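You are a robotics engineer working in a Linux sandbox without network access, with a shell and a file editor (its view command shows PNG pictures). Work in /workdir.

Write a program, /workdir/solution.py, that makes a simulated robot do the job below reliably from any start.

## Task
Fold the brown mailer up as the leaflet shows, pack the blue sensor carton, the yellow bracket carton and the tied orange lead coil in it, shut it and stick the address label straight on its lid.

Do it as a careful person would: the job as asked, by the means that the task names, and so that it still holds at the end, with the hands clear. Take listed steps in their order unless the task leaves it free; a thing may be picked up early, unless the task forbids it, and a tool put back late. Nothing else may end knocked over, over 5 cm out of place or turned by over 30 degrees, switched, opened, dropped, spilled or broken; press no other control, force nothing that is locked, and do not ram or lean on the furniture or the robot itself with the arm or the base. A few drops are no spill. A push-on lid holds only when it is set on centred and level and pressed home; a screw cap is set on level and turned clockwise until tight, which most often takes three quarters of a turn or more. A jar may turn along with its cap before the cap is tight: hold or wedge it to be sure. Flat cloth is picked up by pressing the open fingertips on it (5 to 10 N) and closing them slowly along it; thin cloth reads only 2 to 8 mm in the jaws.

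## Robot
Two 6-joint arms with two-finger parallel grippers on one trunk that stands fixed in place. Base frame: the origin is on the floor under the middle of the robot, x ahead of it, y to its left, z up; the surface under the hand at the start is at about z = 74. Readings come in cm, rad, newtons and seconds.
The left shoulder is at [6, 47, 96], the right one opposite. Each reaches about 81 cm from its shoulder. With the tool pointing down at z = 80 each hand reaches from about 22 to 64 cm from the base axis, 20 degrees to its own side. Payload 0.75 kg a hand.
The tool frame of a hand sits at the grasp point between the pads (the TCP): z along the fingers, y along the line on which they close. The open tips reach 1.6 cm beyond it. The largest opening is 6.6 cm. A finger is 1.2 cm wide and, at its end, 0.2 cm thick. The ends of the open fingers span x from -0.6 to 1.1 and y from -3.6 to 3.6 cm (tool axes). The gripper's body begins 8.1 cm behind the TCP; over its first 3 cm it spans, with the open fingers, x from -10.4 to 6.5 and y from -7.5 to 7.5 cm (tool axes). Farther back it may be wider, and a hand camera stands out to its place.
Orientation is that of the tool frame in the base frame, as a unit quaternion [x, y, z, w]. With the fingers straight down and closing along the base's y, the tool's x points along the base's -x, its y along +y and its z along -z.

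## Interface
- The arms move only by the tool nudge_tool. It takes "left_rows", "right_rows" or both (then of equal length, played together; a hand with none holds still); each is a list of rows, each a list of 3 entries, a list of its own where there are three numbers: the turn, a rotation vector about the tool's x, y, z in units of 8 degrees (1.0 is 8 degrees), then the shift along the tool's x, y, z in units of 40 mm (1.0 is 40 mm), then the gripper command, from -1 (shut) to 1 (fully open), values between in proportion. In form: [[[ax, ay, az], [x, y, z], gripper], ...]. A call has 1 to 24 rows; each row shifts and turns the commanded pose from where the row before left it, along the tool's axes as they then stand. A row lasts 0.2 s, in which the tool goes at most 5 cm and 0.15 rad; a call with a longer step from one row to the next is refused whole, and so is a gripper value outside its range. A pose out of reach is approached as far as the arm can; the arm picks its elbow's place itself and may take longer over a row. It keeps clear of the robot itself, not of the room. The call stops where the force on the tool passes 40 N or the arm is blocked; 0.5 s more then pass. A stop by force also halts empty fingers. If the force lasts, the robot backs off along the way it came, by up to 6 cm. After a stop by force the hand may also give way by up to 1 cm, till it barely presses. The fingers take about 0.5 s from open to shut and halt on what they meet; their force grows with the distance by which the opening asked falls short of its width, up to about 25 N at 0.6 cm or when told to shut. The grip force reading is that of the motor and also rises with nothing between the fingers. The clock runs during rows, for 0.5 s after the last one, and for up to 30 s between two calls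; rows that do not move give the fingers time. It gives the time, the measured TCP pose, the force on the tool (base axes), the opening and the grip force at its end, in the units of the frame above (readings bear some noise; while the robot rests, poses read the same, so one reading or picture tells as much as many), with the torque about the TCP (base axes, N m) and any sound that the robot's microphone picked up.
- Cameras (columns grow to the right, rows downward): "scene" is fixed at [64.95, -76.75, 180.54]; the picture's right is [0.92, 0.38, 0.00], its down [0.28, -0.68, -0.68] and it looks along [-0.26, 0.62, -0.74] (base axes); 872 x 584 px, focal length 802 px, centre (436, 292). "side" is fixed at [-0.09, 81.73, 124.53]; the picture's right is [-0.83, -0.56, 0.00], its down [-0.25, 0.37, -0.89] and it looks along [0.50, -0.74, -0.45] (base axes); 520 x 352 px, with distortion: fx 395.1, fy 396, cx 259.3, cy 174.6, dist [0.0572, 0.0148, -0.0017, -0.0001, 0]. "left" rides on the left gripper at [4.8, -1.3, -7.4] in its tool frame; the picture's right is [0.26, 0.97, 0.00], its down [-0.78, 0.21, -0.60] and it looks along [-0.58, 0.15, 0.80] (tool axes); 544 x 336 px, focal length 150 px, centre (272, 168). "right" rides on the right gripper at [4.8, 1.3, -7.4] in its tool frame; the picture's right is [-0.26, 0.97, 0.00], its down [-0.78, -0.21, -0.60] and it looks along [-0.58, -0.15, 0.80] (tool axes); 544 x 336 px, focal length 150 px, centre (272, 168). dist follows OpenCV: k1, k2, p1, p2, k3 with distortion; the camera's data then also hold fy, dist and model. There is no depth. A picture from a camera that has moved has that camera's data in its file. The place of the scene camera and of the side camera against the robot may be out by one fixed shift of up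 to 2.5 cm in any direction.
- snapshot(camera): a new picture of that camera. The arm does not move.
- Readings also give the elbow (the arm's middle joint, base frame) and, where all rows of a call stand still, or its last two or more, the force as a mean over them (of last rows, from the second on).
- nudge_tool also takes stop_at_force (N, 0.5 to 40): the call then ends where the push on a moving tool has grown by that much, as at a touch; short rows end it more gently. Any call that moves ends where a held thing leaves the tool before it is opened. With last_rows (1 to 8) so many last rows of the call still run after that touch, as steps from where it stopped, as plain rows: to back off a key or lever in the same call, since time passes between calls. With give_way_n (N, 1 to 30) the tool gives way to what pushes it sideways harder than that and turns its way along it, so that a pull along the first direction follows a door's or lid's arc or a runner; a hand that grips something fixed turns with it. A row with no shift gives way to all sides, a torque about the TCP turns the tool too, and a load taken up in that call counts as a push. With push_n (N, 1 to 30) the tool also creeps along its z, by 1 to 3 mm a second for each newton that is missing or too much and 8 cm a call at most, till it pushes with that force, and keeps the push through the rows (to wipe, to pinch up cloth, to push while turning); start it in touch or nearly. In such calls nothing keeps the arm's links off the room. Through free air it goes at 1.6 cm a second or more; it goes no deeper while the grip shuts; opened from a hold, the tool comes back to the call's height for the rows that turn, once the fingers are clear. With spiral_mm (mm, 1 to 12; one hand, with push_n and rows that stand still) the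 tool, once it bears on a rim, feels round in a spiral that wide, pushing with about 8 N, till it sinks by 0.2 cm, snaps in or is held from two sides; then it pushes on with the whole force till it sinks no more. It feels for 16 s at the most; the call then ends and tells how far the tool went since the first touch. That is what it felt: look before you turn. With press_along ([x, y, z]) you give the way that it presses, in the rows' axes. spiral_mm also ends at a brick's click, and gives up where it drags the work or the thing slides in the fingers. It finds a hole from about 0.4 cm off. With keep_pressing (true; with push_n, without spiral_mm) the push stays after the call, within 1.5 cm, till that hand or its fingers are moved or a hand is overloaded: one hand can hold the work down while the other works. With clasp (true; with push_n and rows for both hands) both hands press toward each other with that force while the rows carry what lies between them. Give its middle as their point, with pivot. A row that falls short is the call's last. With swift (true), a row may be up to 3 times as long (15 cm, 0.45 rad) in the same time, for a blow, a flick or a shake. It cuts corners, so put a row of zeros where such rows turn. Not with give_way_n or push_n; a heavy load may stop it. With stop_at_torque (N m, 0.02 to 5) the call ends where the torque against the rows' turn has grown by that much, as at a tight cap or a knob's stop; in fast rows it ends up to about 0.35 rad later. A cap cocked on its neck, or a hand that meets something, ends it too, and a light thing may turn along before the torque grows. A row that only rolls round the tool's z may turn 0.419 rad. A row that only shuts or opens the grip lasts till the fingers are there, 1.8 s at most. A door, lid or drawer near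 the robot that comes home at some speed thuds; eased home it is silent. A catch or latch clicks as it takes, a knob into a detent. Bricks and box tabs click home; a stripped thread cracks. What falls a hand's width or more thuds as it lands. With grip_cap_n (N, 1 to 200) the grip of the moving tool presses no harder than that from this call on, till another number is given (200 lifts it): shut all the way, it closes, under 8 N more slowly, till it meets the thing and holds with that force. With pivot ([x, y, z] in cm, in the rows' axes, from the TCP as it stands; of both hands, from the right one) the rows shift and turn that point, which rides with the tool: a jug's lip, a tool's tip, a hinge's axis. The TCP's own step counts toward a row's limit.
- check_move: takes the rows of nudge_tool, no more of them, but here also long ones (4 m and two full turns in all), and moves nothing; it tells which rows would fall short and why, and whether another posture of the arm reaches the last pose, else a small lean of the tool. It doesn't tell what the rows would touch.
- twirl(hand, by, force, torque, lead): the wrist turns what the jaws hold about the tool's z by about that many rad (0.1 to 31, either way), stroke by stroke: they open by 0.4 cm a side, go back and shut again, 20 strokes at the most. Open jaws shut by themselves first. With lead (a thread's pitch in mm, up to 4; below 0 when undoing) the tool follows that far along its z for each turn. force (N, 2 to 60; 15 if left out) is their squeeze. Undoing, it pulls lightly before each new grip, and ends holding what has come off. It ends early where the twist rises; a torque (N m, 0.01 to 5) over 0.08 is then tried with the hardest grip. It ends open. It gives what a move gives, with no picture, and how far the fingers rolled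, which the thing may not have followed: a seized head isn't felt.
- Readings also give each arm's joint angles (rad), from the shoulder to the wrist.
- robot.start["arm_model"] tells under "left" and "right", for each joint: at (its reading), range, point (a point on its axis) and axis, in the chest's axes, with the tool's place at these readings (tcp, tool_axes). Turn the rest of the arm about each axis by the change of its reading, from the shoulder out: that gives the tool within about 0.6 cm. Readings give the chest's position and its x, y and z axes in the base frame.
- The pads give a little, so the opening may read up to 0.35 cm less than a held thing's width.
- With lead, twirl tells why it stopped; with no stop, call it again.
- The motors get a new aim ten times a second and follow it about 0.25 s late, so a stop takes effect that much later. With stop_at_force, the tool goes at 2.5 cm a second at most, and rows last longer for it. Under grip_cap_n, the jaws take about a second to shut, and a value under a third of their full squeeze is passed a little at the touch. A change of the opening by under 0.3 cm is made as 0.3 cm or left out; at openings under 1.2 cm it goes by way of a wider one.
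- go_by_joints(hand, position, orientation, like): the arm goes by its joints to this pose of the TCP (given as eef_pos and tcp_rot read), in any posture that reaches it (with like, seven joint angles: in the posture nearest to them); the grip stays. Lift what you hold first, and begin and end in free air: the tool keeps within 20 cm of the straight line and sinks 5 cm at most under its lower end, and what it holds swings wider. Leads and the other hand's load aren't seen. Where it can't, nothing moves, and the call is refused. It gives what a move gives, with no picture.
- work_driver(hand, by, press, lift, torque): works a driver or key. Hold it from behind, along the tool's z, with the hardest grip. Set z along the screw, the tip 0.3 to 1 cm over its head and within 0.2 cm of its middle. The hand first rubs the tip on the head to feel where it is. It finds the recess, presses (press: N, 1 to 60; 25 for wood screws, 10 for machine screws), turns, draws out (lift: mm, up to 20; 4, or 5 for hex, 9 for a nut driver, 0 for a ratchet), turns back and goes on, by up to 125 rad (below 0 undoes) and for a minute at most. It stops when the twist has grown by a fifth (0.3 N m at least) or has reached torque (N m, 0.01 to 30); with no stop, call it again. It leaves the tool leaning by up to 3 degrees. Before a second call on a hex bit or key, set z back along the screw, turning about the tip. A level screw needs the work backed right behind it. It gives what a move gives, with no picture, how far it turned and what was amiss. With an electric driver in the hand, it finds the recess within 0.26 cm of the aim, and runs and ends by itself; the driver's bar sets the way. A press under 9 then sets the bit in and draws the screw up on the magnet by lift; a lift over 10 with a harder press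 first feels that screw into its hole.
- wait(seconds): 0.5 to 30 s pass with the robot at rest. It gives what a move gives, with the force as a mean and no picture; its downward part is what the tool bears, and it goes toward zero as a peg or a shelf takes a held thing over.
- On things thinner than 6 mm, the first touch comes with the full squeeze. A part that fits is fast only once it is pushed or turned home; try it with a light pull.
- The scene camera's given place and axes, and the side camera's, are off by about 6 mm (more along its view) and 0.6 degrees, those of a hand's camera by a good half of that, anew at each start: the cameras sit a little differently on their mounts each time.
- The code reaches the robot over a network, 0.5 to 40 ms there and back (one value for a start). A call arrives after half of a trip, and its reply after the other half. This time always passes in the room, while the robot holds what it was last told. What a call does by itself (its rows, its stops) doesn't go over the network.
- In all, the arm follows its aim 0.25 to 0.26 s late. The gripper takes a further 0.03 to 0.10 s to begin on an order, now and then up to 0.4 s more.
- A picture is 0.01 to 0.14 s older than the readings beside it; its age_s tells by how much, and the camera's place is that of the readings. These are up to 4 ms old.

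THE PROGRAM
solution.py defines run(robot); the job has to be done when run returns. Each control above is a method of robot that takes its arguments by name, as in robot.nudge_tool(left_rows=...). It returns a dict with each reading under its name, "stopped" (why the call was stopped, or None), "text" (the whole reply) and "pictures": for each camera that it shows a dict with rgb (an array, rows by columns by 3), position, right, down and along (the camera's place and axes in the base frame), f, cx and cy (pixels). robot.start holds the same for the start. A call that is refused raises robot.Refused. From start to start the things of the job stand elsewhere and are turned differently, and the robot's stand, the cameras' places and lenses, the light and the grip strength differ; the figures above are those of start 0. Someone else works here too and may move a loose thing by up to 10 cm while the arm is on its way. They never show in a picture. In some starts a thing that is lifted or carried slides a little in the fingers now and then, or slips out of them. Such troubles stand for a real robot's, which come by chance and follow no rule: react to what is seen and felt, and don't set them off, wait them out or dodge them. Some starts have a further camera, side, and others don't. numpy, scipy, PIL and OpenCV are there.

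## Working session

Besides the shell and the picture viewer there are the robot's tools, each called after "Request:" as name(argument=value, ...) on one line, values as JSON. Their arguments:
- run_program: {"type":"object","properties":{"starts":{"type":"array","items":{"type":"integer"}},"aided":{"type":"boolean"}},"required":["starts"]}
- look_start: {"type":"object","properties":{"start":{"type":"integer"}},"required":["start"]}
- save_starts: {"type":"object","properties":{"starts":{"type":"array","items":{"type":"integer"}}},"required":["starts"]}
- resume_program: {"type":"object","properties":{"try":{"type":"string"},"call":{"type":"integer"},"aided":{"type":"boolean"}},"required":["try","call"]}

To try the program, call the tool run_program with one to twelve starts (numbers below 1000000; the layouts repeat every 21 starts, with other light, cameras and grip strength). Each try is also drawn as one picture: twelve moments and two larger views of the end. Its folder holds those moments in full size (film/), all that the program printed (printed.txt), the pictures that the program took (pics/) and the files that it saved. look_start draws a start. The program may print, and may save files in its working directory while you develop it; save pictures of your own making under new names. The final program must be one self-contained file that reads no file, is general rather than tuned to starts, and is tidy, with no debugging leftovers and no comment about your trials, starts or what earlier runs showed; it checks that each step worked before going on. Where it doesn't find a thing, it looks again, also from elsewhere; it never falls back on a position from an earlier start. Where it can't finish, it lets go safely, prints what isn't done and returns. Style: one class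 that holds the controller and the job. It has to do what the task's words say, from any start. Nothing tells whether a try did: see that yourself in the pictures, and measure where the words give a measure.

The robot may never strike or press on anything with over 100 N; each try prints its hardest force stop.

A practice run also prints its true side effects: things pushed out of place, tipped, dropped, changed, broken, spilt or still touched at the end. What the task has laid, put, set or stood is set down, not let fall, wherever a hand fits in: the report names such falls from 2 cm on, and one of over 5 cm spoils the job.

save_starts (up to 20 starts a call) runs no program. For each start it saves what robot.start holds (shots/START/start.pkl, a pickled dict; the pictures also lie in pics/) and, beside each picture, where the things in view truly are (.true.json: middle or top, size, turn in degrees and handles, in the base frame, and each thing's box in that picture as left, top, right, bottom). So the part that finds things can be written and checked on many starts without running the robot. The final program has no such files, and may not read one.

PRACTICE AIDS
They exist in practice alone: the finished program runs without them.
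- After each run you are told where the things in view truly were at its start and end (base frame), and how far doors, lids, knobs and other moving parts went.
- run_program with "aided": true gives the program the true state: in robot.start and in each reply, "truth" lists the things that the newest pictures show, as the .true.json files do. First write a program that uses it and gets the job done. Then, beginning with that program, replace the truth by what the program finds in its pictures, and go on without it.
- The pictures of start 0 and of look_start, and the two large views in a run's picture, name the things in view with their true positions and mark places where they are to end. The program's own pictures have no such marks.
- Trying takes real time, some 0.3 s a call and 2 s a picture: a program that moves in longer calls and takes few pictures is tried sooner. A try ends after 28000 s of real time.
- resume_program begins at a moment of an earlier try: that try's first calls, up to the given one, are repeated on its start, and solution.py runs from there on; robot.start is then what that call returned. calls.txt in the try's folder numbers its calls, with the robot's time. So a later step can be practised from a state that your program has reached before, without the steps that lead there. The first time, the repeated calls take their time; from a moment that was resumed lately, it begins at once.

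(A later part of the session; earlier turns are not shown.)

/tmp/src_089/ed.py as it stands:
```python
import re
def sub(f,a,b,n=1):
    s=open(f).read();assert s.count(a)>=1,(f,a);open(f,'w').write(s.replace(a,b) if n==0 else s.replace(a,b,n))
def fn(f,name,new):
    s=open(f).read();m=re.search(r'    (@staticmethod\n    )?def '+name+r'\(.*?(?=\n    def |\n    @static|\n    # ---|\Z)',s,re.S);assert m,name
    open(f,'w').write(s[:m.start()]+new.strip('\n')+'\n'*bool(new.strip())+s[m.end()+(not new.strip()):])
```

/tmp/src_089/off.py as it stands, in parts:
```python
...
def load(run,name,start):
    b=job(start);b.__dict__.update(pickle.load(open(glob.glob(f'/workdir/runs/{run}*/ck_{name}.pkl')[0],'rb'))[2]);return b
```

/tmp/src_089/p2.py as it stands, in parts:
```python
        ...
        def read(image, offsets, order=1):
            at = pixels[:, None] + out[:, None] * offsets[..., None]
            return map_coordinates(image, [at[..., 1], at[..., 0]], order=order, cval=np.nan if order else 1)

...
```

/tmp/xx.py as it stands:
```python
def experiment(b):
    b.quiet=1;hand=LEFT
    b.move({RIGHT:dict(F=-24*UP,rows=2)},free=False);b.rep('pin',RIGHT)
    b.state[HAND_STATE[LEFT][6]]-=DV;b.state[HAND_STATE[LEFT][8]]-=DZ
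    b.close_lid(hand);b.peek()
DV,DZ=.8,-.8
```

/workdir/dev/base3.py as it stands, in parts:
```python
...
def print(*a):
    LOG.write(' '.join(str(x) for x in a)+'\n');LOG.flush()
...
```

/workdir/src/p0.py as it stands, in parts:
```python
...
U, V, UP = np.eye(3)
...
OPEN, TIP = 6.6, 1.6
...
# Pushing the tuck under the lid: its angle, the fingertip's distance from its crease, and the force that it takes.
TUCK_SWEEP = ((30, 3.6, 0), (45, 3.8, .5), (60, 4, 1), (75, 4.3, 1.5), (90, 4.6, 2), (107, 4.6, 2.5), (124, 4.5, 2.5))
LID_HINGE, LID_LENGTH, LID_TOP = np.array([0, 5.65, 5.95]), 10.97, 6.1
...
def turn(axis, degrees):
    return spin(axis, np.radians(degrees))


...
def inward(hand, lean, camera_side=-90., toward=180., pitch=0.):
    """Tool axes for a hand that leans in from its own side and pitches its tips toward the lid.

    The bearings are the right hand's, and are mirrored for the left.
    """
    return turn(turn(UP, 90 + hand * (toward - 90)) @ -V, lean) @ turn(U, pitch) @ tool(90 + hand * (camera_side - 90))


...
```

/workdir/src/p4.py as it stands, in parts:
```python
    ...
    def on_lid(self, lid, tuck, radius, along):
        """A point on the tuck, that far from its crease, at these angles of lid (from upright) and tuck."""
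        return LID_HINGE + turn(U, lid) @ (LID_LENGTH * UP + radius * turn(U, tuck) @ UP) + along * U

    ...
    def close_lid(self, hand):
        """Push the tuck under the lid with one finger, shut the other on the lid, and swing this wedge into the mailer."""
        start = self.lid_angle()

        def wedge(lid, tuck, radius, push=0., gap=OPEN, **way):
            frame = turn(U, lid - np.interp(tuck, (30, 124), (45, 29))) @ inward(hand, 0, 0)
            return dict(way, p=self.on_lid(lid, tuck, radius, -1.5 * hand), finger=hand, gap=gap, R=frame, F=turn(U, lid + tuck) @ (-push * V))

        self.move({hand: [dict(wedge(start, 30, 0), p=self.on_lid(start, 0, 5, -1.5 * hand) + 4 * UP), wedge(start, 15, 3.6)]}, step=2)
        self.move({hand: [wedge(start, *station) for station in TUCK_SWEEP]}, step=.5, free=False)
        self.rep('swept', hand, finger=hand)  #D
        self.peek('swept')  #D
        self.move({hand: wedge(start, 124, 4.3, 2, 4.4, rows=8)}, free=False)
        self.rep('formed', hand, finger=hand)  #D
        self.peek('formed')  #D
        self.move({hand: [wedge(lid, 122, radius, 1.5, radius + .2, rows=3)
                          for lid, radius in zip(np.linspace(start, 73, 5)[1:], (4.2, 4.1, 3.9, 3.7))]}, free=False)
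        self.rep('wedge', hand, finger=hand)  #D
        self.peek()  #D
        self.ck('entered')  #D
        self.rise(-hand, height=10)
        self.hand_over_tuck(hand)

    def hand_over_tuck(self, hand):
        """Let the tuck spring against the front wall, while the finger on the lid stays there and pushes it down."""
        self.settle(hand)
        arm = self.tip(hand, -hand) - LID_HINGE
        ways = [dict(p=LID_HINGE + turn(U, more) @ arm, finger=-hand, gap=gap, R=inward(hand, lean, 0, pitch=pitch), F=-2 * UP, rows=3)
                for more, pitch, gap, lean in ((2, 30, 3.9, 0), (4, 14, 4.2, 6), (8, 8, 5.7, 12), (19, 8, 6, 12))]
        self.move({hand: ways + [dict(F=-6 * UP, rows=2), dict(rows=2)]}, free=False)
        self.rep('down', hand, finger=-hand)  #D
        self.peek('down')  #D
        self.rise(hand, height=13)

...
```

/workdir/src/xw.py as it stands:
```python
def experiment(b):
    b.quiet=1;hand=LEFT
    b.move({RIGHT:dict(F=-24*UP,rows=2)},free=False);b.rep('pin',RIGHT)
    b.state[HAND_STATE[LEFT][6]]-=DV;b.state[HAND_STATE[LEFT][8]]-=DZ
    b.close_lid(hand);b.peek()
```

```bash
cd /workdir/src; cat p3.py; cat dev.py; cat mk.py
```

```text
    # ------------------------------------------------------------------ basic skills

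    def land(self, hand, p, finger=0):
        """Lower a fingertip from just above p until something bears it."""
        for depth in (.4, .8, 1.2, 1.6):
            self.go(hand, np.subtract(p, depth * UP), finger=finger, step=.4, free=False)
            if self.tip(hand, finger)[2] > p[2] - depth + .2:
                break
        self.rep('land', hand, finger=finger)  #D
        self.settle(hand)

    def hold(self, hand, u, v, frame, gap, force=22.):
        """Pin the card to the bench with the fingertips."""
        self.move({hand: [dict(p=[u, v, max(self.tip(hand)[2], 7)], R=frame, gap=gap), dict(p=[u, v, 2.5]),
                          dict(p=[u, v, 1], step=.8)]})
        self.land(hand, [u, v, CARD])
        self.go(hand, F=-force * UP, rows=2)

    def rise(self, *hands, height=9.):
        """Ease off, and draw the tools back along themselves to that height."""
        ways = {}
        for hand in hands:
            self.settle(hand)
            tip, along = self.tip(hand), self.pose(hand)[1][:, 2]
            ways[hand] = [dict(F=[0, 0, 0], rows=2), dict(p=tip + along * min((height - tip[2]) / min(along[2], -.5), 0))]
        self.move(ways)

    def glide(self, hand, spot, frame, gap):
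        """Bring the outer fingertip inward just over the bench until the card's edge at that spot stops it."""
        out, spot = hand * U, np.array([*spot, 0.])
        way = dict(finger=-hand, gap=gap, R=frame)
        self.move({hand: [dict(way, p=spot + 2.4 * out + 4 * UP), dict(way, p=spot + 2.4 * out + .7 * UP, step=1.2)]})
        self.land(hand, spot + 2.4 * out, -hand)
        spot[2], correction = self.tip(hand, -hand)[2], np.zeros(3)
        for ahead, height in ((1.9, .3), (1.3, .17), (.7, .07), (-.5, .02), (-1.1, .02), (-1.7, .02)):
            goal = spot + ahead * out + height * UP
            self.go(hand, goal + correction, finger=-hand, step=.5, free=False)
            correction += (goal - self.tip(hand, -hand)) * [0, 1, .8]
            self.rep('glide', hand, finger=-hand)  #D
            if ahead < 0 and ((self.tip(hand, -hand) - spot) @ out < .3 or np.linalg.norm(self.felt(hand)) > 24):
                break
        self.settle(hand)
        stopped = self.tip(hand, -hand)
        self.move({hand: [dict(F=-2 * out - 6 * UP, rows=2), dict(F=-8 * out - 3 * UP, rows=2)]}, free=False)
        self.rep('seated', hand, finger=-hand)  #D
        return stopped[2] < spot[2] + .35 and (stopped - self.tip(hand, -hand)) @ out < 1.2

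    def poke(self, hand, length, top, force=7.):
        """Raise a flat flap by its free edge: push toward its crease and carry the edge up by friction."""
        out, hold = hand * U, self.force[-hand] * UP
        hinge = self.tip(hand, -hand) - length * out
        for _ in range(4):
            self.settle(hand)
            arm = self.tip(hand, -hand) - hinge
            now, radius = np.arctan2(arm[2], arm @ out), np.hypot(arm[2], arm @ out)
            self.log('   lever %.0f r %.1f' % (np.degrees(now), radius), self.tip(hand, -hand), self.felt(hand).round())  #D
            if now > top - .2 or radius < length - .9:
                break
            ways = [dict(F=-force * out - 2 * UP, rows=2)] if now < .05 else []
            for angle in np.linspace(now, min(now + .5, top), 6)[1:]:
                ray, round_ = np.cos(angle) * out + np.sin(angle) * UP, np.cos(angle) * UP - np.sin(angle) * out
                ways.append(dict(p=hinge + radius * ray, finger=-hand, F=1.5 * round_ - force * ray))
            self.move({hand: ways, -hand: [dict(F=hold + .6 * force * out, rows=2), dict(rows=len(ways) - 1)]}, free=False)
        self.settle(hand)
        self.move({hand: [dict(F=[0, 0, 0], rows=2), dict(p=hinge + (length + 1.3) * out + 2.5 * UP, finger=-hand, step=1.5)],
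                   -hand: [dict(F=hold, rows=2), dict(rows=2)]}, free=False)
        return hinge

    def from_base(self, way):
        """A way point given in the base frame, in the mailer's frame."""
        axes = self.mailer_frame()[1]
        return {key: self.local(value) if key == 'p' else axes.T @ value if key in 'RF' else value for key, value in way.items()}

    def drag(self, x, y):
        """One stroke: slide and turn the blank toward its working place under a fingertip of each hand, till one slips off."""
        axes, swing = self.mailer_frame()[1], np.clip(wrap(-np.pi / 2 - self.state[PLACE[2]]), -1.1, 1.1)
        pivot, goal = self.world(4 * V), np.array([x + 4, y, BENCH_Z])
        stations = [(pivot, 0), ((pivot + goal) / 2, 0)] + [(goal, angle) for angle in np.linspace(0, swing, 5)]
        paths = np.array([middle + (self.world(DRAG_SPOTS) - pivot) @ spin(UP, angle).T for middle, angle in stations])
        nearest = max(self.bench_edge + 3, 25)
        cost = 5 * np.maximum([nearest, -21] - paths[..., :2].min(0), 0).sum(1) + np.maximum(paths[..., 0].max(0) - 45, 0)
        far = {hand: np.maximum(np.linalg.norm((paths - SHOULDER[hand])[..., :2], axis=2).max(0) - 57, 0) for hand in NAME}
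        chosen = {hand: ((-hand * paths[..., 1]).min(0) - cost - 9 * far[hand] - .1 * np.abs(paths[-1, :, 0] - x)).argmax() for hand in NAME}
        self.log('   spots', *DRAG_SPOTS[list(chosen.values()), :2])  #D
        frames = {hand: axes.T @ tool(180, 6, hand * 105) for hand in NAME}
        self.move({hand: dict(p=DRAG_SPOTS[chosen[hand]] + 8 * UP, R=frames[hand], gap=0) for hand in NAME})
        for hand in NAME:
            self.hold(hand, *DRAG_SPOTS[chosen[hand]][:2], frames[hand], 0, 9)
        for (middle, angle), starts, ends in zip(stations[1:], paths, paths[1:]):
            length, level, ways = np.linalg.norm(ends - starts, axis=1)[list(chosen.values())].max(), {}, {}
            for hand, i in chosen.items():
                level[hand], press = self.tip(hand)[2], np.clip(.7 * (9 - self.felt(hand)[2]) - self.force[hand][2], 7, 22)
                way = self.from_base(dict(p=ends[i] + level[hand] * UP, F=3 * unit(ends[i] - starts[i] + 1e-6) - hand * V - press * UP))
                ways[hand] = [dict(F=way['F']), dict(way, rows=1 + int(length / 1.5))]
            if not self.move(ways, free=False) or any(self.tip(hand)[2] < level[hand] - .12 for hand in NAME):
                self.log('   OFF', *[(self.felt(h).round(), self.tip(h)[2].round(2).item()) for h in NAME])  #D
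                break
        self.rep('dragged', LEFT, RIGHT)  #D
        self.rise(*NAME)
        self.state[PLACE] = [*(middle - spin(UP, angle) @ axes @ (4 * V))[:2], self.state[PLACE[2]] + angle]
        self.expect(shift=.7 + .08 * np.linalg.norm(goal - pivot) + abs(swing), yaw=2 + 5 * abs(swing))

    def inspect(self, hand, target, lean=40., distance=13.):
        self.move({hand: self.gaze(target, distance, inward(hand, lean))})
        return self.look(hand)

    # ------------------------------------------------------------------ walls and ears

    def pinch_ear(self, end):
        """Stand the left ear of the front (-1) or back (+1) wall up and pinch it. The ear's angle, or None."""
        root = -9.
        if self.angle((WALL[end] + ' ear', LEFT)) < 14:
            if not self.glide(LEFT, (-14, end * 7.9), inward(LEFT, 20), 3.5):
                return None
            root = self.poke(LEFT, 5, .92)[0]
        else:
            self.go(LEFT, [-17, end * 7.9, 3], inward(LEFT, 42), gap=3.5, finger=1)
        lean, pitch = (12, -35) if end > 0 else (2, 45)
        under = [dict(p=[root - out, end * 7.9, z], R=inward(LEFT, tilt, pitch=t * pitch), finger=1)
                 for out, z, tilt, t in ((6, .55, 42, 0), (4.4, .55, 42, 0), (3.2, 1.1, 42, 0), (2, 2, 25, 0),
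                                         (1, 2.6, lean + 4, .2), (.2 + 2.8 * np.tan(np.radians(lean)), 2.8, lean, 1))]
        self.move({LEFT: under + [dict(gap=0, finger=1, rows=4), dict(rows=2)]}, step=1, free=False)
        self.rep('pinch', LEFT)  #D
        self.peek('pinched')  #D
        self.settle(LEFT)
        return 90 - lean if self.opening(LEFT) > .08 else None

    def crank_wall(self, end, ear, x, y):
        """Fold a wall over onto the floor by its pinched ear, so that it springs back upright; halfway, slide to x, y."""
        hinge, root = np.array([0, end * 5.65, CARD / 2]), np.array([-9, 0, CARD / 2])
        tip, frame, holder = self.tip(LEFT), self.pose(LEFT)[1], inward(RIGHT, 15, 90)

        def bent(angle, back=0., **way):
            own, wall = turn(V, np.interp(angle, *EAR_PATH[end]) - ear), turn(U, end * angle)
            point = hinge + wall @ (root + own @ (tip - back * frame[:, 2] - root) - hinge) + .2 * UP
            return dict(way, p=point, R=wall @ own @ frame)

        def over(angle, up=0., out=0., **way):
            return dict(way, p=hinge + turn(U, angle) @ [2, 4.9, -CARD / 2] + up * UP + out * U)

        def crank(first, last):
            self.move({LEFT: [bent(a) for a in np.linspace(first, last, 1 + abs(last - first) // 5)[1:]] + [dict(rows=2)]}, free=False)

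        self.rise(RIGHT, height=5)
        self.hold(RIGHT, 18.5, -1, holder, 0, 9)
        crank(0, 60)
        slide = self.local([x, y, BENCH_Z])
        if np.linalg.norm(slide) > .5:
            self.move({LEFT: dict(p=bent(60)['p'] + slide), RIGHT: dict(p=self.tip(RIGHT) + slide, F=2.5 * unit(slide) - 8 * UP)},
                      step=1.2, free=False)
            self.go(RIGHT, F=-10 * UP)
        self.state[PLACE[:2]] = x, y
        if end < 0:
            crank(60, 165)
            self.last = self.robot.wait(seconds=20)
            self.peek('dwelt')  #D
            crank(165, 100)
        else:
            crank(60, 140)
            self.rise(RIGHT, height=10)
            self.move({RIGHT: [over(138, 8, 15, R=inward(RIGHT, 25)), over(138, 6), over(138, 1, step=1.5)]})
            self.move({RIGHT: [over(a, F=(135 - a) * UP, rows=3) for a in (145, 150, 155, 161)],
                       LEFT: [bent(a, rows=3) for a in (145, 150, 155, 161)]}, free=False)
            self.last = self.robot.wait(seconds=12)
            self.peek('dwelt')  #D
            self.move({RIGHT: over(135, F=[0, 0, 0], rows=6), LEFT: bent(138, rows=6)}, free=False)
            self.move({RIGHT: [over(138, 7), over(138, 8, 16)]})
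            self.hold(RIGHT, 18.5, -1, holder, 0, 10)
            crank(138, 88)
        self.move({LEFT: [dict(gap=2.5, rows=3), bent(94 - 6 * end, 8)]}, free=False)

    def fold_ear(self, hand, end):
        """Push an ear in round its upright crease, far enough that it springs back to nearly square."""
        wall = turn(U, end * self.angle(WALL[end]))

        def beside(radius, angle, height):
            a = np.radians(angle)
            return end * 5.65 * V + wall @ [hand * (9 + radius * np.cos(a)), end * height, radius * np.sin(a)] + CARD / 2 * UP

        frame = inward(hand, 52, -105, 168 if end > 0 else 180)
        self.move({hand: [dict(p=[hand * 16.5, end * 11.5, 7.5], R=frame, gap=0), dict(p=beside(7, -58, 2.6), step=2)]})
        arc = [beside(*way) for way in ((5.8, -70, 2.1), (3.9, -55, 1.9), (3.7, -15, 1.8), (3.7, 15, 2.2), (3.8, 40, 2.7), (3.9, 65, 3.1),
                                        (4, 90, 3), (4.1, 112, 2.6), (4.2, 132, 2.2), (4.3, 146, 1.9))]
        self.move({hand: [dict(p=p, rows=4 if 0 < i < 6 else 2) for i, p in enumerate(arc)]}, free=False)
        self.last = self.robot.wait(seconds=4)
        self.peek('ear')  #D
        self.move({hand: [dict(p=beside(4, 115, 1.8)), dict(p=beside(4, 60, 1.8)), dict(p=[hand * 17, end * 3, 5])]}, step=2, free=False)

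    def pinch_front(self, hand):
        """Take the front wall from above, to hold the mailer by it. True if there is card in the jaws."""
        v = self.on_panel('front', 0, -9)[1]
        self.move({hand: [dict(p=[hand * 8, v, 10], R=inward(hand, 15, 180), gap=4, F=[0, 0, 0]), dict(p=[hand * 6, v, 7]),
                          dict(p=[hand * 5, v, 3.2], step=1)]})
        self.move({hand: [dict(gap=0, rows=3), dict(rows=2)]}, free=False)
        self.settle(hand)
        self.go(hand, F=-16 * UP, rows=2, free=False)
        self.rep('front pinch', hand)  #D
        return .08 < self.opening(hand) < .5

    def slide(self, hand, x, y):
        """Slide the mailer by its pinched front wall to that place, square to the robot."""
        self.settle(hand)
        tip = self.tip(hand)
        self.go(hand, F=[0, 0, 0], rows=2, free=False)
        self.state[PLACE] = x, y, -np.pi / 2
        self.move({hand: [dict(p=tip + .2 * UP, R=inward(hand, 15, 180, pitch=2), step=1), dict(p=tip, F=-16 * UP, rows=2)]}, free=False)

    def let_go(self, hand, gap=3.5, height=12.):
        self.settle(hand)
        self.move({hand: [dict(F=[0, 0, 0], rows=2), dict(gap=gap, rows=3)]}, free=False)
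        self.rise(hand, height=height)

    @staticmethod
    def roll_ways(hand, path, **more):
        return [dict(p=[hand * u, np.interp(pitch, (24, 30), (-.6, .7)), z], R=inward(hand, lean, pitch=pitch), gap=gap, finger=hand, **more)
                for u, z, lean, gap, pitch in path]

    def get_under(self, hand, pivot):
        """Tip the mailer about its far edge by the pinched front wall, and put a fingertip under the raised flap."""
        self.settle(-hand)
        entry, tip, frame = self.roll_ways(hand, ROLL_ENTRY), self.tip(-hand), self.pose(-hand)[1]
        edge, most = -hand * pivot * U, 290 / (pivot + 21)

        def tipped(part):
            roll = turn(V, -hand * most * part)
            return dict(p=edge + roll @ (tip - edge) + .3 * part * UP, R=roll @ frame, F=[0, 0, 0])

        self.move({hand: entry[:2]}, step=2)
        self.move({-hand: [tipped(part) for part in (0, .3, .6, .85, 1)]}, free=False)
        self.move({hand: entry[2:4]}, step=1)
        self.peek('under')  #D
        self.move({-hand: [tipped(part) for part in (.7, .4, .15, 0)] + [dict(F=-16 * UP - 2 * V, rows=2)],
                   hand: [dict(entry[4], rows=4), dict(rows=2)]}, free=False)

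    def squeeze_wall(self, hand):
        """Close the jaws on the foot of the rolled wall, rising so that its tabs ride over the floor. Its thickness."""
        for attempt in range(3):
            ways = self.roll_ways(hand, [(u, z + .3 * attempt * i, *rest) for i, (u, z, *rest) in enumerate(ROLL_SQUEEZE)], rows=2)
            self.move({hand: ways}, free=False)
            self.rep('squeezed', hand)  #D
            self.peek()  #D
            if self.opening(hand) < 1.2:
                break
            self.move({hand: [dict(gap=3.7, finger=-hand, rows=2), *self.roll_ways(hand, ROLL_OVER[-1:])]}, step=1, free=False)
        return self.opening(hand)

    def draw_wall(self, hand, push):
        """Push the squeezed inner wall outward, against the other hand's hold, and draw it down by friction."""
        self.settle(hand)
        inner, hold = self.tip(hand, hand), self.force[-hand]
        self.move({hand: [dict(p=inner, finger=hand, gap=1.5, F=push * hand * U, rows=3), dict(rows=1),
                          dict(p=[*inner[:2], .9], finger=hand, F=push * (hand * U - .7 * UP), rows=5), dict(rows=2)],
                   -hand: [dict(F=hold - .6 * push * hand * U, rows=3), dict(rows=8)]}, free=False)
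        self.rep('drawn', hand)  #D
        self.peek()  #D
        self.settle(hand)
        self.move({hand: dict(F=2 * hand * U, rows=3), -hand: dict(F=hold, rows=3)}, free=False)

    def press_ridge(self, hand, u):
        """Press on the top of a rolled wall that stands at u."""
        self.move({hand: [dict(p=[u, .7, 2.5], gap=2.2, F=[0, 0, 0], rows=2), dict(p=[u, .7, 7.6], step=1.3), dict(gap=0, rows=3),
                          dict(p=[u, .7, 6], step=.6), dict(F=-18 * UP, rows=3), dict(rows=3)]}, free=False)
        self.rep('ridge', hand)  #D
        self.peek()  #D

    def roll_wall(self, hand, path):
        """Roll a side flap over the ears, and work it down until its tabs click into their slots. Its thickness."""
        self.move({hand: self.roll_ways(hand, path)}, step=1, free=False)
        self.peek('rolled')  #D
        thickness, u = self.squeeze_wall(hand), self.tip(hand)[0]
        if .6 < thickness < 1.2 and not self.clicks:
            self.draw_wall(hand, 11)
            if not self.clicks:
                self.move({hand: [dict(p=[u, .7, 2.2], F=[0, 0, 0], rows=3), dict(gap=0, rows=3), dict(rows=1)]}, free=False)
                self.draw_wall(hand, 13)
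            if not self.clicks:
                self.press_ridge(hand, u - .15 * hand)
        self.let_go(hand, gap=4.5)
        return thickness

    # dev harness
    def log(self,*a):
        with open('log.txt','a') as f: f.write(' '.join(str(x) for x in a)+'\n')
    def heard(self):
        s=[v for k,v in self.last.items() if 'sound' in k or 'hear' in k]
        if s: self.log('   SOUND',self.robot.n,s)
    def short(self,n): return n if isinstance(n,str) else n[0].replace('front ','f').replace('back ','b')+'LR'[n[1]>0]
    def true_state(self):
        th={t['name']:t for t in self.robot.truth};m=th.get('brown mailer');ang={}
        for n in CREASE:
            k=n if isinstance(n,str) else NAME[n[1]]+' '+n[0]
            k=k.replace('outer','outer wall').replace('inner','inner wall').replace('ridge','wall top').replace('wing','lid wing').replace('tuck','tuck flap')
            if k in('front','back'):k+=' wall'
            if 'brown mailer '+k in th: ang[n]=th['brown mailer '+k]['now']
        return m,ang
    def tell(self,tag=''):
        m,ang=self.true_state()
        if m: self.log(f' #{self.robot.n} pic{self.robot.pics} {tag} TRUE',m['centre'][:2],m['yaw'],'tilt %s'%m['tilt'] if m['tilt'] else '',' '.join(f'{self.short(n)}={a:.0f}' for n,a in ang.items() if abs(a)>1.5 and not(getattr(self,"quiet",0) and n not in("lid","tuck") and n[0]!="wing")))
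    def peek(self,tag='',cam='scene'):
        self.robot.snapshot(camera=cam)
        if getattr(self,'quiet',0):
            T={t['name']:t for t in self.robot.truth}
            for c in('left','right'):
                if not all('brown mailer '+k in T for k in('lid','tuck flap','left lid wing','right lid wing')):
                    self.robot.snapshot(camera=c);T.update({t['name']:t for t in self.robot.truth})
            self.robot.truth=list(T.values())
        self.tell(tag)
    def seen(self,view,state,miss,fits):
        m,ang=self.true_state();im=cv2.resize(np.ascontiguousarray(view['rgb'][...,::-1]),None,fx=2,fy=2,interpolation=cv2.INTER_CUBIC)
        for P,c in zip(self.dbg,((0,0,255),(0,255,0))):
            for p in P: cv2.circle(im,tuple(int(x) for x in np.clip(p*2+1,-99,2000)),1,c,-1)
        os.makedirs('fit',exist_ok=True);cv2.imwrite('fit/%03d.jpg'%self.robot.pics,im)
        e=state[PLACE]*[1,1,180/np.pi]
        self.log(f' look pic{self.robot.pics} {NAME[view["hand"]][0]}','ok' if fits else 'BAD',len(miss),'%.2f'%(np.median(np.abs(miss)) if len(miss) else 9),e.round(1),('err %s'%(e-[*m['centre'][:2],m['yaw']]).round(1)) if m else '',
            ' '.join(f'{self.short(n)}={np.degrees(state[i]):.0f}'+(f'({ang[n]:.0f})' if n in ang else '') for n,i in CREASE.items() if abs(state[i])>.06 or abs(ang.get(n,0))>3))
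    def rep(self,tag,*hands,finger=0):
        for h in hands:
            self.log(f'  {self.robot.n} t={self.last["time"]:.0f} {tag} {NAME[h][0]} tip',self.tip(h,finger).round(1),'err',(self.pose(h)[0]-self.pose(h,self.aim[h])[0]).round(1),'F',self.felt(h).round(0),'gap',self.opening(h),self.last[NAME[h]+'_finger_force'])
    def cheat(self):
        m,ang=self.true_state();self.state[PLACE]=[*m['centre'][:2],np.radians(m['yaw'])]
    def ck(self,name):
        d={k:v for k,v in self.__dict__.items() if k not in('robot','last','dbg','views','tips')};d['views']=[];d['tips']=[]
        while os.path.exists(f'ck_{name}.pkl'): name+='2'
        pickle.dump((self.robot.n,self.robot.pics,d),open(f'ck_{name}.pkl','wb'));self.log('== ck',name,self.robot.n,'t=%.0f'%self.last['time'])

import os,pickle,base64,zlib,traceback
np.set_printoptions(precision=2,suppress=True,linewidth=200)
class Rec:
    def __init__(s,r):
        s._r=r;s.start=r.start;s.Refused=r.Refused;s._f=open('rec.pkl','wb');s.n=0;s.pics=0;s.truth=r.start.get('truth',[])
    def __getattr__(s,n):
        def f(**kw):
            out=getattr(s._r,n)(**kw);s.n+=1
            if out.get('pictures'): s.pics+=1;s.truth=out.get('truth',[])
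            pickle.dump((s.n,n,kw,{k:v for k,v in out.items() if k!='pictures'}),s._f);s._f.flush();return out
        return f
def run(robot):
    r=Rec(robot)
    if RESUME:
        b=MailerJob.__new__(MailerJob);r.n,r.pics,d=pickle.loads(zlib.decompress(base64.b64decode(RESUME)));b.clicks=0;b.packing=False;b.unsure=set();b.__dict__.update(d);b.robot=r
        b.last=robot.start if 'left_eef_pos' in robot.start else r.wait(seconds=.5)
    else: b=MailerJob(r)
    try: experiment(b)
    except Exception: b.log('EXC',*[l.strip() for l in traceback.format_exc().split('\n') if 'File' in l or 'Error' in l or 'Refused' in l][1:])
    b.log('end t=%.0f calls %d'%(b.last['time'],r.n))
def told(b,*names):
    for n in names:
        t=[t for t in b.robot.truth if n in t['name']]
        if n in b.goods:
            m,a=b.goods[n];b.log('  goods',b.robot.n,'pic',b.robot.pics,n[:6],m[:2].round(1),getattr(b,'fits',''),*(('err',(m-t[0]['centre'])[:2].round(1),round((np.degrees(np.arctan2(a[1,0],a[0,0]))-t[0]['yaw'])%180-90),'z',t[0]['centre'][2],'tilt',t[0]['tilt'],'loc',b.local(t[0]['centre'])[:2].round(1)) if t else ()))
def lab(b,tag='',cams=()):
    for c in cams: b.robot.snapshot(camera=c)
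    t=[t for t in b.robot.truth if t['name']=='address label']
    b.log(' ',b.robot.n,'label',tag,[[v for k,v in x.items() if k not in('name','box','size')] for x in t],'F',b.felt(RIGHT).round(),'gap',b.opening(RIGHT),'err',(b.pose(RIGHT)[0]-b.pose(RIGHT,b.aim[RIGHT])[0]).round(1))
MailerJob.told=told;MailerJob.lab=lab
# mk.py exp.py[:upto] [run_prefix ckname]
import sys,glob,base64,zlib,pickle
src=''.join(open(f).read() for f in sorted(glob.glob('/workdir/src/p[0-9].py')))+open('/workdir/src/dev.py').read()
res='';x,_,upto=sys.argv[1].partition(':')
if len(sys.argv)>2:
    f=glob.glob(f'/workdir/runs/{sys.argv[2]}*/ck_{sys.argv[3]}.pkl')[0];raw=open(f,'rb').read();res=base64.b64encode(zlib.compress(raw)).decode();print(f,'call',pickle.loads(raw)[0],len(res))
open('/workdir/solution.py','w').write(src+f'RESUME={res!r}\nUPTO={upto or 13}\n'+open(x).read())
compile(open('/workdir/solution.py').read(),'s','exec')
```

```bash
cd /workdir; ls runs | tail -9; for d in $(ls -d runs/* | tail -7); do echo $d; grep -v -E "^==|look" $d/log.txt | sed -E 's/^ +[0-9]+ t=[0-9]+ //; s/ #[0-9]+ pic[0-9]+ +//; s/ wing[LR]=(8[6-9]|9[0-9])//g' | awk '/ tip /{if(p)print p; p=$0; next}{print p " | " $0; p=""}END{if(p)print p}' | cut -c1-170; done; tail -2 /tmp/xx.py
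```

```text
090_start78
090_start82
091_start51
092_start51
093_start51
094_start51
095_start51
096_start51
097_start51
runs/091_start51
in l tip [-1.1 -6.4 14.4] err [-0.1 -0.2  0.1] F [-0. -0.  1.] gap 6.58 0.1 | TRUE [39.5, 2.7] -89.0  lid=49 tuck=36
w l tip [-1.1 -6.6 13.4] err [-0.1 -0.1  0. ] F [0. 1. 1.] gap 6.58 0.1 | TRUE [39.5, 2.7] -89.0  lid=49 tuck=36
w l tip [-1.2 -6.7 12.4] err [-0.2 -0.2 -0.1] F [ 5.  4. -2.] gap 6.58 0.1 | TRUE [39.5, 2.7] -89.0  lid=50 tuck=46
w l tip [-1.2 -6.6 11.5] err [-0.2 -0.2  0. ] F [ 5.  4. -0.] gap 6.6 0.2 | TRUE [39.5, 2.7] -89.0  lid=50 tuck=59
w l tip [-1.1 -6.2 10.6] err [-0.2 -0.1  0.1] F [1. 0. 4.] gap 6.6 0.0 | TRUE [39.5, 2.7] -89.0  lid=50 tuck=74
w l tip [-1.  -5.6  9.9] err [-0.  -0.1  0.4] F [ 1. -3.  4.] gap 6.6 0.8 | TRUE [39.5, 2.7] -89.0  lid=50 tuck=86
w l tip [-1.  -4.6  9.2] err [-0.  -0.   0.2] F [ 2. -1.  4.] gap 6.6 0.2 | TRUE [39.5, 2.7] -89.0  lid=51 tuck=106
w l tip [-1.  -3.6  9. ] err [-0.  -0.1  0.1] F [-5. -5.  0.] gap 6.6 0.2 | TRUE [39.5, 2.7] -89.0  lid=51 tuck=120
w l tip [-1.2 -2.6  9.4] err [-0.2  0.5  0.2] F [ 7.  1. -0.] gap 3.74 2.1 | TRUE [40.8, 2.6] -95.0  lid=52 tuck=114
l56 l tip [-1.2 -2.9  9. ] err [-0.2  0.5  0.6] F [5. 0. 1.] gap 3.7 1.4 | TRUE [40.8, 2.6] -95.0  lid=54 tuck=112
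l61 l tip [-1.2 -3.1  8.2] err [-0.2  0.4  0.6] F [ 3. -0.  4.] gap 3.72 1.2 | TRUE [40.8, 2.6] -95.0  lid=59 tuck=112
l66 l tip [-1.2 -3.2  7.3] err [-0.2  0.4  0.5] F [-1. -1.  5.] gap 3.7 1.2 | TRUE [40.8, 2.6] -95.0  lid=63 tuck=113
l72 l tip [-1.1 -3.2  6.4] err [-0.2  0.4  0.5] F [-0. -3.  6.] gap 3.7 1.4 | TRUE [40.8, 2.6] -95.0  lid=68 tuck=115
down l tip [-1.4 -1.2  6.7] err [-0.2 -0.  -0. ] F [1. 2. 4.] gap 6.03 0.7 | down TRUE [40.8, 2.7] -93.0  lid=84 tuck=95
 | TRUE [40.7, 2.7] -93.0  lid=85 tuck=94
 | end t=765 calls 453
runs/092_start51
swept l tip [-1.2 -3.5  9.1] err [-0.2  0.   0.2] F [ 1. -3.  2.] gap 6.6 0.6 | swept TRUE [39.5, 2.7] -89.0  lid=51 tuck=113
formed l tip [-1.3 -2.5  9.8] err [-0.3  0.9  0.5] F [5. 2. 1.] gap 3.78 2.5 | formed TRUE [39.6, 2.8] -89.0  lid=51 tuck=121
wedge l tip [-1.3 -3.3  6.5] err [-0.3  0.7  0.6] F [0. 1. 5.] gap 3.89 3.4 | TRUE [39.6, 2.8] -89.0  lid=71 tuck=120
down l tip [-1.5 -1.2  7. ] err [-0.3  0.   0.1] F [1. 2. 6.] gap 6.03 1.0 | down TRUE [39.0, 2.9] -89.0  lid=89 tuck=91
 | TRUE [39.0, 2.9] -89.0  lid=90 tuck=90
 | end t=761 calls 432
runs/093_start51
swept l tip [-1.1 -3.9  8.8] err [-0.1 -0.3 -0.1] F [ 0. -5.  2.] gap 6.6 0.6 | swept TRUE [39.8, 2.8] -90.0  lid=50 tuck=98
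formed l tip [-1.1 -3.4  9.5] err [-0.2  0.1  0.2] F [ 4.  0. -1.] gap 3.96 1.2 | formed TRUE [40.3, 2.8] -93.0  lid=50 tuck=91
wedge l tip [-0.9 -4.1  6.3] err [ 0.  -0.   0.5] F [-0. -3.  6.] gap 4.03 3.2 | TRUE [40.3, 2.8] -93.0  lid=63 tuck=97
down l tip [-1.1 -2.   6.2] err [-0.2 -0.2 -0.1] F [1. 1. 4.] gap 6.03 0.5 | down TRUE [40.7, 2.6] -94.0  lid=82 tuck=54
 | TRUE [40.7, 2.6] -94.0  lid=59 tuck=54
 | end t=761 calls 432
runs/094_start51
swept l tip [-1.1 -3.7  9. ] err [-0.1 -0.2  0.1] F [-0. -5.  3.] gap 6.6 0.6 | swept TRUE [39.6, 2.7] -89.0  lid=52 tuck=130
formed l tip [-1.1 -3.4  9.1] err [-0.2  0.1 -0.1] F [ 6.  1. -2.] gap 3.94 1.7 | formed TRUE [39.8, 2.8] -90.0  lid=51 tuck=130
wedge l tip [-1.  -3.7  6.3] err [-0.1  0.3  0.5] F [-1. -2.  6.] gap 3.94 2.4 | TRUE [39.8, 2.8] -90.0  lid=62 tuck=130
down l tip [-1.2 -1.4  6.8] err [-0.1  0.   0.1] F [2. 2. 4.] gap 6.09 0.9 | down TRUE [39.6, 2.8] -90.0  lid=82 tuck=96
 | TRUE [39.6, 2.8] -90.0  lid=83 tuck=96
 | end t=761 calls 432
runs/095_start51
pin r tip [6.7 1.  8. ] err [-0.1  0.1 -0.3] F [ 8. -8. 30.] gap 4.91 0.1
swept l tip [ 1.4 -3.6  8.4] err [-0.1 -0.4 -0. ] F [-5. -7.  1.] gap 6.6 0.8 | swept TRUE [39.6, 2.8] -89.0  lid=50 tuck=108
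formed l tip [ 1.5 -3.2  8.7] err [-0.   0.   0.1] F [ 7.  2. -1.] gap 4.42 1.1 | formed TRUE [39.6, 2.8] -89.0  lid=50 tuck=111
wedge l tip [ 1.5 -3.6  6.1] err [-0.   0.3  0.5] F [-0. -1.  5.] gap 3.89 1.5 | TRUE [39.6, 2.8] -89.0  lid=61 tuck=116
down l tip [ 1.2 -1.5  6.4] err [-0.2 -0.1 -0.1] F [1. 1. 4.] gap 6.07 1.2 | down TRUE [39.5, 2.9] -89.0  lid=80 tuck=98
 | TRUE [39.5, 3.0] -89.0  lid=81 tuck=98
 | end t=762 calls 433
runs/096_start51
pin r tip [6.7 1.  8. ] err [-0.1  0.1 -0.3] F [ 8. -8. 29.] gap 4.88 0.1
swept l tip [ 1.3 -3.1  8.5] err [-0.3  0.2  0.1] F [-5. -5.  3.] gap 6.6 0.8 | swept TRUE [39.5, 2.8] -89.0  lid=53 tuck=119
formed l tip [ 1.2 -2.3  9. ] err [-0.4  0.9  0.4] F [ 6.  3. -1.] gap 4.29 3.2 | formed TRUE [39.6, 2.8] -89.0  lid=51 tuck=128
wedge l tip [ 1.2 -2.6  6.3] err [-0.4  1.3  0.7] F [1. 2. 4.] gap 3.94 4.1 | TRUE [39.6, 2.8] -89.0  lid=69 tuck=129
down l tip [ 0.8 -0.4  7.1] err [-0.3  0.1  0. ] F [-0.  0.  5.] gap 6.03 1.4 | down TRUE [39.0, 3.0] -89.0  lid=88 tuck=92
 | TRUE [39.0, 3.0] -89.0  lid=88 tuck=91
 | end t=763 calls 433
runs/097_start51
pin r tip [6.7 1.  8. ] err [-0.1  0.1 -0.3] F [ 8. -8. 29.] gap 4.88 0.1
swept l tip [ 1.5 -3.3  8.6] err [-0.  -0.1  0.2] F [-4. -6.  2.] gap 6.6 0.8 | swept TRUE [39.6, 2.8] -89.0  lid=53 tuck=136
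formed l tip [ 1.3 -2.9  8.5] err [-0.2  0.3 -0. ] F [ 6.  1. -2.] gap 4.4 1.1 | formed TRUE [39.6, 2.8] -89.0  lid=53 tuck=139
 | !!! 427 stopped in row 12 (left hand): the held thing left the tool; the commanded pose is now the measured one {}
wedge l tip [ 1.3 -2.8  6.7] err [-0.2  1.   1.1] F [-2. -0. -0.] gap 3.83 2.8 | TRUE [39.6, 2.8] -89.0  lid=59 tuck=140
down l tip [ 1.8 -0.5  9.3] err [0.6 0.4 1.9] F [-1.  1.  9.] gap 6.01 4.8 | down TRUE [39.1, 2.3] -88.0  lid=61 tuck=103
 | TRUE [39.1, 2.3] -88.0  lid=44 tuck=82
 | end t=764 calls 434
    b.close_lid(hand);b.peek()
DV,DZ=.8,-.8
```

```bash
cd /workdir; cat > /tmp/q.py <<'E'
import pickle,sys
for run in sys.argv[1:]:
    f=open(f'/workdir/runs/{run}/rec.pkl','rb');print(run)
    while True:
        try:n,name,kw,out=pickle.load(f)
        except EOFError:break
        if name=='snapshot' and kw['camera']=='scene':
            print(n,{t['name'][13:]:round(t['now']) for t in out['truth'] if 'now' in t and any(k in t['name'] for k in('back wall','front wall','lid','tuck'))})
E
python3 /tmp/q.py 092_start51 094_start51 096_start51 097_start51; ls runs/097_start51/pics; cat sheet.py
```

```text
092_start51
423 {'right lid wing': 91, 'tuck flap': 113, 'lid': 51, 'left lid wing': 88, 'front wall': 90}
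425 {'right lid wing': 90, 'tuck flap': 121, 'lid': 51, 'left lid wing': 88, 'front wall': 90}
427 {'tuck flap': 120, 'right lid wing': 89, 'lid': 71, 'front wall': 90, 'left lid wing': 88}
430 {'tuck flap': 91, 'front wall': 89, 'lid': 89, 'right lid wing': 89, 'left lid wing': 89}
432 {'right lid wing': 89, 'lid': 90, 'tuck flap': 90, 'front wall': 89, 'left lid wing': 89}
094_start51
423 {'right lid wing': 90, 'tuck flap': 130, 'lid': 52, 'left lid wing': 88, 'front wall': 90}
425 {'right lid wing': 90, 'tuck flap': 130, 'lid': 51, 'left lid wing': 88, 'front wall': 90}
427 {'tuck flap': 130, 'right lid wing': 90, 'lid': 62, 'front wall': 90, 'left lid wing': 88}
430 {'tuck flap': 96, 'lid': 82, 'front wall': 89, 'right lid wing': 89, 'left lid wing': 89}
432 {'right lid wing': 89, 'lid': 83, 'tuck flap': 96, 'front wall': 89, 'left lid wing': 89}
096_start51
424 {'right lid wing': 92, 'tuck flap': 119, 'lid': 53, 'front wall': 90, 'left lid wing': 88}
426 {'tuck flap': 128, 'right lid wing': 92, 'lid': 51, 'front wall': 90, 'left lid wing': 88}
428 {'tuck flap': 129, 'right lid wing': 93, 'lid': 69, 'front wall': 90, 'left lid wing': 88}
431 {'tuck flap': 92, 'lid': 88, 'front wall': 89, 'right lid wing': 89, 'left lid wing': 89}
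433 {'right lid wing': 89, 'lid': 88, 'tuck flap': 91, 'front wall': 89, 'left lid wing': 89}
097_start51
424 {'right lid wing': 92, 'lid': 53, 'tuck flap': 136, 'front wall': 90, 'left lid wing': 88}
426 {'right lid wing': 92, 'tuck flap': 139, 'lid': 53, 'front wall': 90, 'left lid wing': 88}
429 {'tuck flap': 140, 'right lid wing': 92, 'lid': 59, 'front wall': 90, 'left lid wing': 88}
432 {'tuck flap': 103, 'lid': 61, 'right lid wing': 88, 'front wall': 90, 'left lid wing': 88}
434 {'tuck flap': 82, 'right lid wing': 87, 'lid': 44, 'left lid wing': 88, 'front wall': 90}
473_left.json
473_left.png
477_scene.json
477_scene.png
479_scene.json
479_scene.png
482_scene.json
482_scene.png
485_scene.json
485_scene.png
487_scene.json
487_scene.png
import sys,glob,cv2,numpy as np
# sheet.py run cam cols scale [crop x0,y0,x1,y1 | -] [from to]
import os
if os.path.exists('/workdir/v/s.png'): os.remove('/workdir/v/s.png')
run,cam,cols,sc=sys.argv[1],sys.argv[2],int(sys.argv[3]),float(sys.argv[4])
d=sorted(glob.glob(f'/workdir/runs/*'))[-1] if run=='last' else glob.glob(f'/workdir/runs/{run}*')[0]
fs=[f for f in sorted(glob.glob(d+'/pics/*.png')) if any(f.endswith('_'+c+'.png') for c in cam.split(','))]
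num=lambda f:int(f.split('/')[-1].split('_')[0])
fs.sort(key=num)
if len(sys.argv)>6:
    if sys.argv[6][0]=='p':
        al=sorted([f for f in glob.glob(d+'/pics/*.png') if num(f)>0],key=num);a,b=map(int,sys.argv[6][1:].split('-'));fs=[f for f in al[a-1:b] if f in fs]
    elif sys.argv[6][0]=='-': fs=fs[int(sys.argv[6]):int(sys.argv[7]) if len(sys.argv)>7 else None]
    elif ',' in sys.argv[6]: fs=[f for f in fs if num(f) in map(int,sys.argv[6].split(','))]
    else: fs=[f for f in fs if int(sys.argv[6])<=num(f)<=(int(sys.argv[7]) if len(sys.argv)>7 else 1e9)]
else: fs=[f for f in fs if num(f)>0]
ims=[]
for f in fs:
    im=cv2.imread(f)
    if len(sys.argv)>5 and sys.argv[5]!='-':
        x0,y0,x1,y1=map(int,sys.argv[5].split(','));im=im[y0:y1,x0:x1]
    im=cv2.resize(im,None,fx=sc,fy=sc,interpolation=cv2.INTER_AREA if sc<1 else cv2.INTER_CUBIC)
    if ims and im.shape!=ims[0].shape: im=cv2.resize(im,ims[0].shape[1::-1],interpolation=cv2.INTER_AREA)
    im=(255*(im/255.)**0.8).astype('u1')
    cv2.putText(im,f.split('/')[-1][:-4],(3,13),0,.45,(0,255,255),1);ims.append(im)
while len(ims)%cols: ims.append(ims[0]*0)
cv2.imwrite('/workdir/v/s.png',np.vstack([np.hstack(ims[i:i+cols]) for i in range(0,len(ims),cols)]))
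print(d,len(fs))
```

```bash
cd /workdir; python3 - <<'E'
import cv2,glob,numpy as np
rows=[]
for r in('092_start51','097_start51'):
    fs=sorted(glob.glob(f'runs/{r}/pics/*_scene.png'))[-5:-1]
    ims=[cv2.imread(f) for f in fs]
    rows.append(np.hstack([cv2.resize(i[170:330,370:540],None,fx=2.2,fy=2.2,interpolation=cv2.INTER_CUBIC) for i in ims]))
cv2.imwrite('v/s.png',np.vstack(rows))
E
```

```text
(no output)
```

View /workdir/v/s.png

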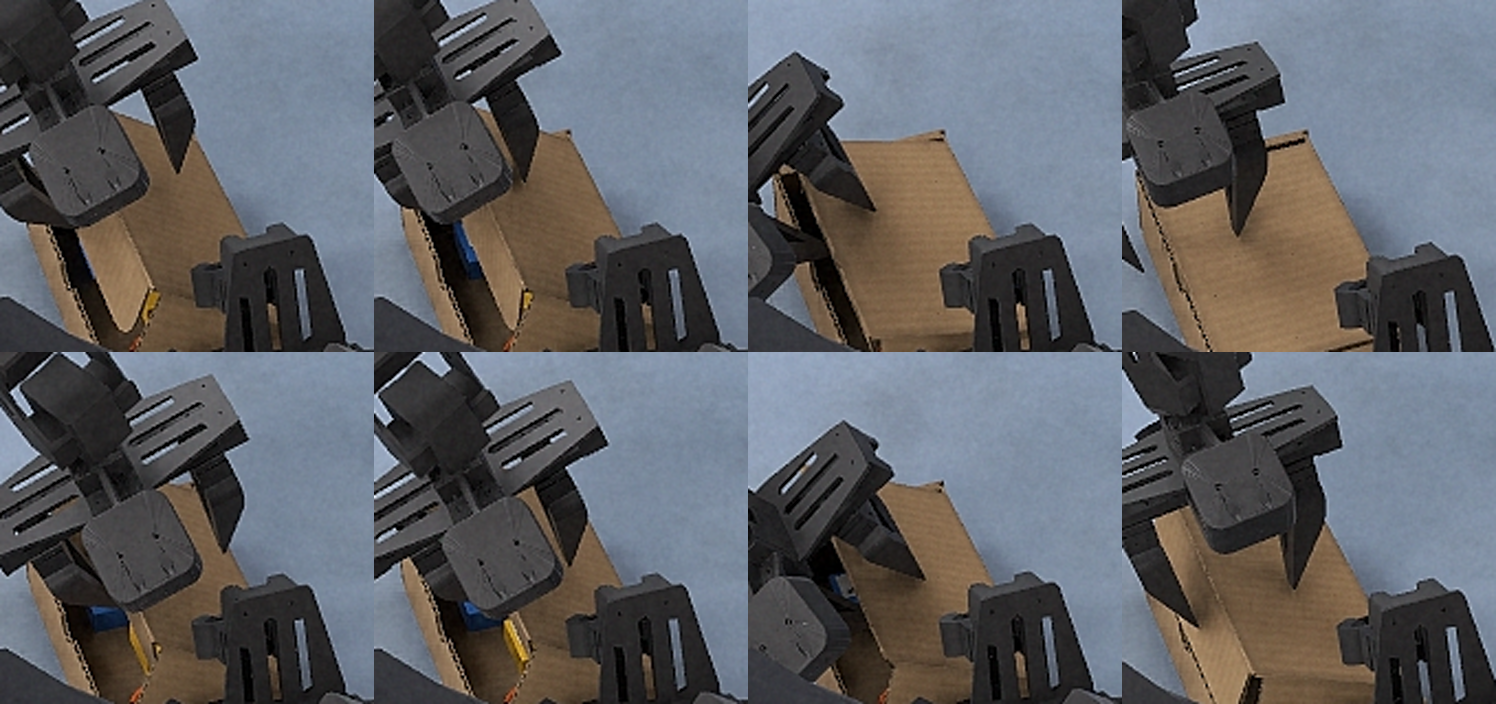

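```bash
cd /workdir/src; cat > /tmp/e1.py <<'E'
exec(open('/workdir/src/ed.py').read())
sub('p4.py',"""        def wedge(lid, tuck, radius, push=0., gap=OPEN, **way):
            frame = turn(U, lid - np.interp(tuck, (30, 124), (45, 29))) @ inward(hand, 0, 0)
            return dict(way, p=self.on_lid(lid, tuck, radius, -1.5 * hand), finger=hand, gap=gap, R=frame, F=turn(U, lid + tuck) @ (-push * V))
""","""        def wedge(lid, tuck, radius, push=0., gap=OPEN, down=0., **way):
            frame = turn(U, min(lid - np.interp(tuck, (30, 122), (45, 29)), 45)) @ inward(hand, 0, 0)
            force = turn(U, lid + tuck) @ (-push * V) - down * UP
            return dict(way, p=self.on_lid(lid, tuck, radius, -1.5 * hand), finger=hand, gap=gap, R=frame, F=force)
""")
sub('p4.py',"wedge(start, 124, 4.3, 2, 4.4, rows=8)","wedge(start, 122, 4.3, 2, 4.4, rows=8)")
sub('p4.py',"""[wedge(lid, 122, radius, 1.5, radius + .2, rows=3)
                          for lid, radius in zip(np.linspace(start, 73, 5)[1:], (4.2, 4.1, 3.9, 3.7))]""","""[wedge(lid, 121, radius, 1, radius + .25, 2.5, rows=3)
                          for lid, radius in zip(np.linspace(start, 77, 6)[1:], (4.2, 4.1, 3.9, 3.7, 3.5))]""")
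sub('p4.py',"F=-2 * UP, rows=3)\n                for more, pitch, gap, lean in ((2, 30, 3.9, 0), (4, 14, 4.2, 6), (8, 8, 5.7, 12), (19, 8, 6, 12))]","F=-3 * UP, rows=3)\n                for more, pitch, gap, lean in ((3, 30, 3.8, 0), (5, 12, 4.1, 6), (8, 6, 5.7, 12), (17, 6, 6, 12))]")
sub('p0.py',"(107, 4.6, 2.5), (124, 4.5, 2.5))","(106, 4.6, 2.5), (122, 4.5, 2.5))")
E
python3 /tmp/e1.py; /workdir/X xw.py "DV,DZ=.8,-.8" 090_start51 wings
```

```text
/workdir/runs/090_start51/ck_wings.pkl call 420 28984
```

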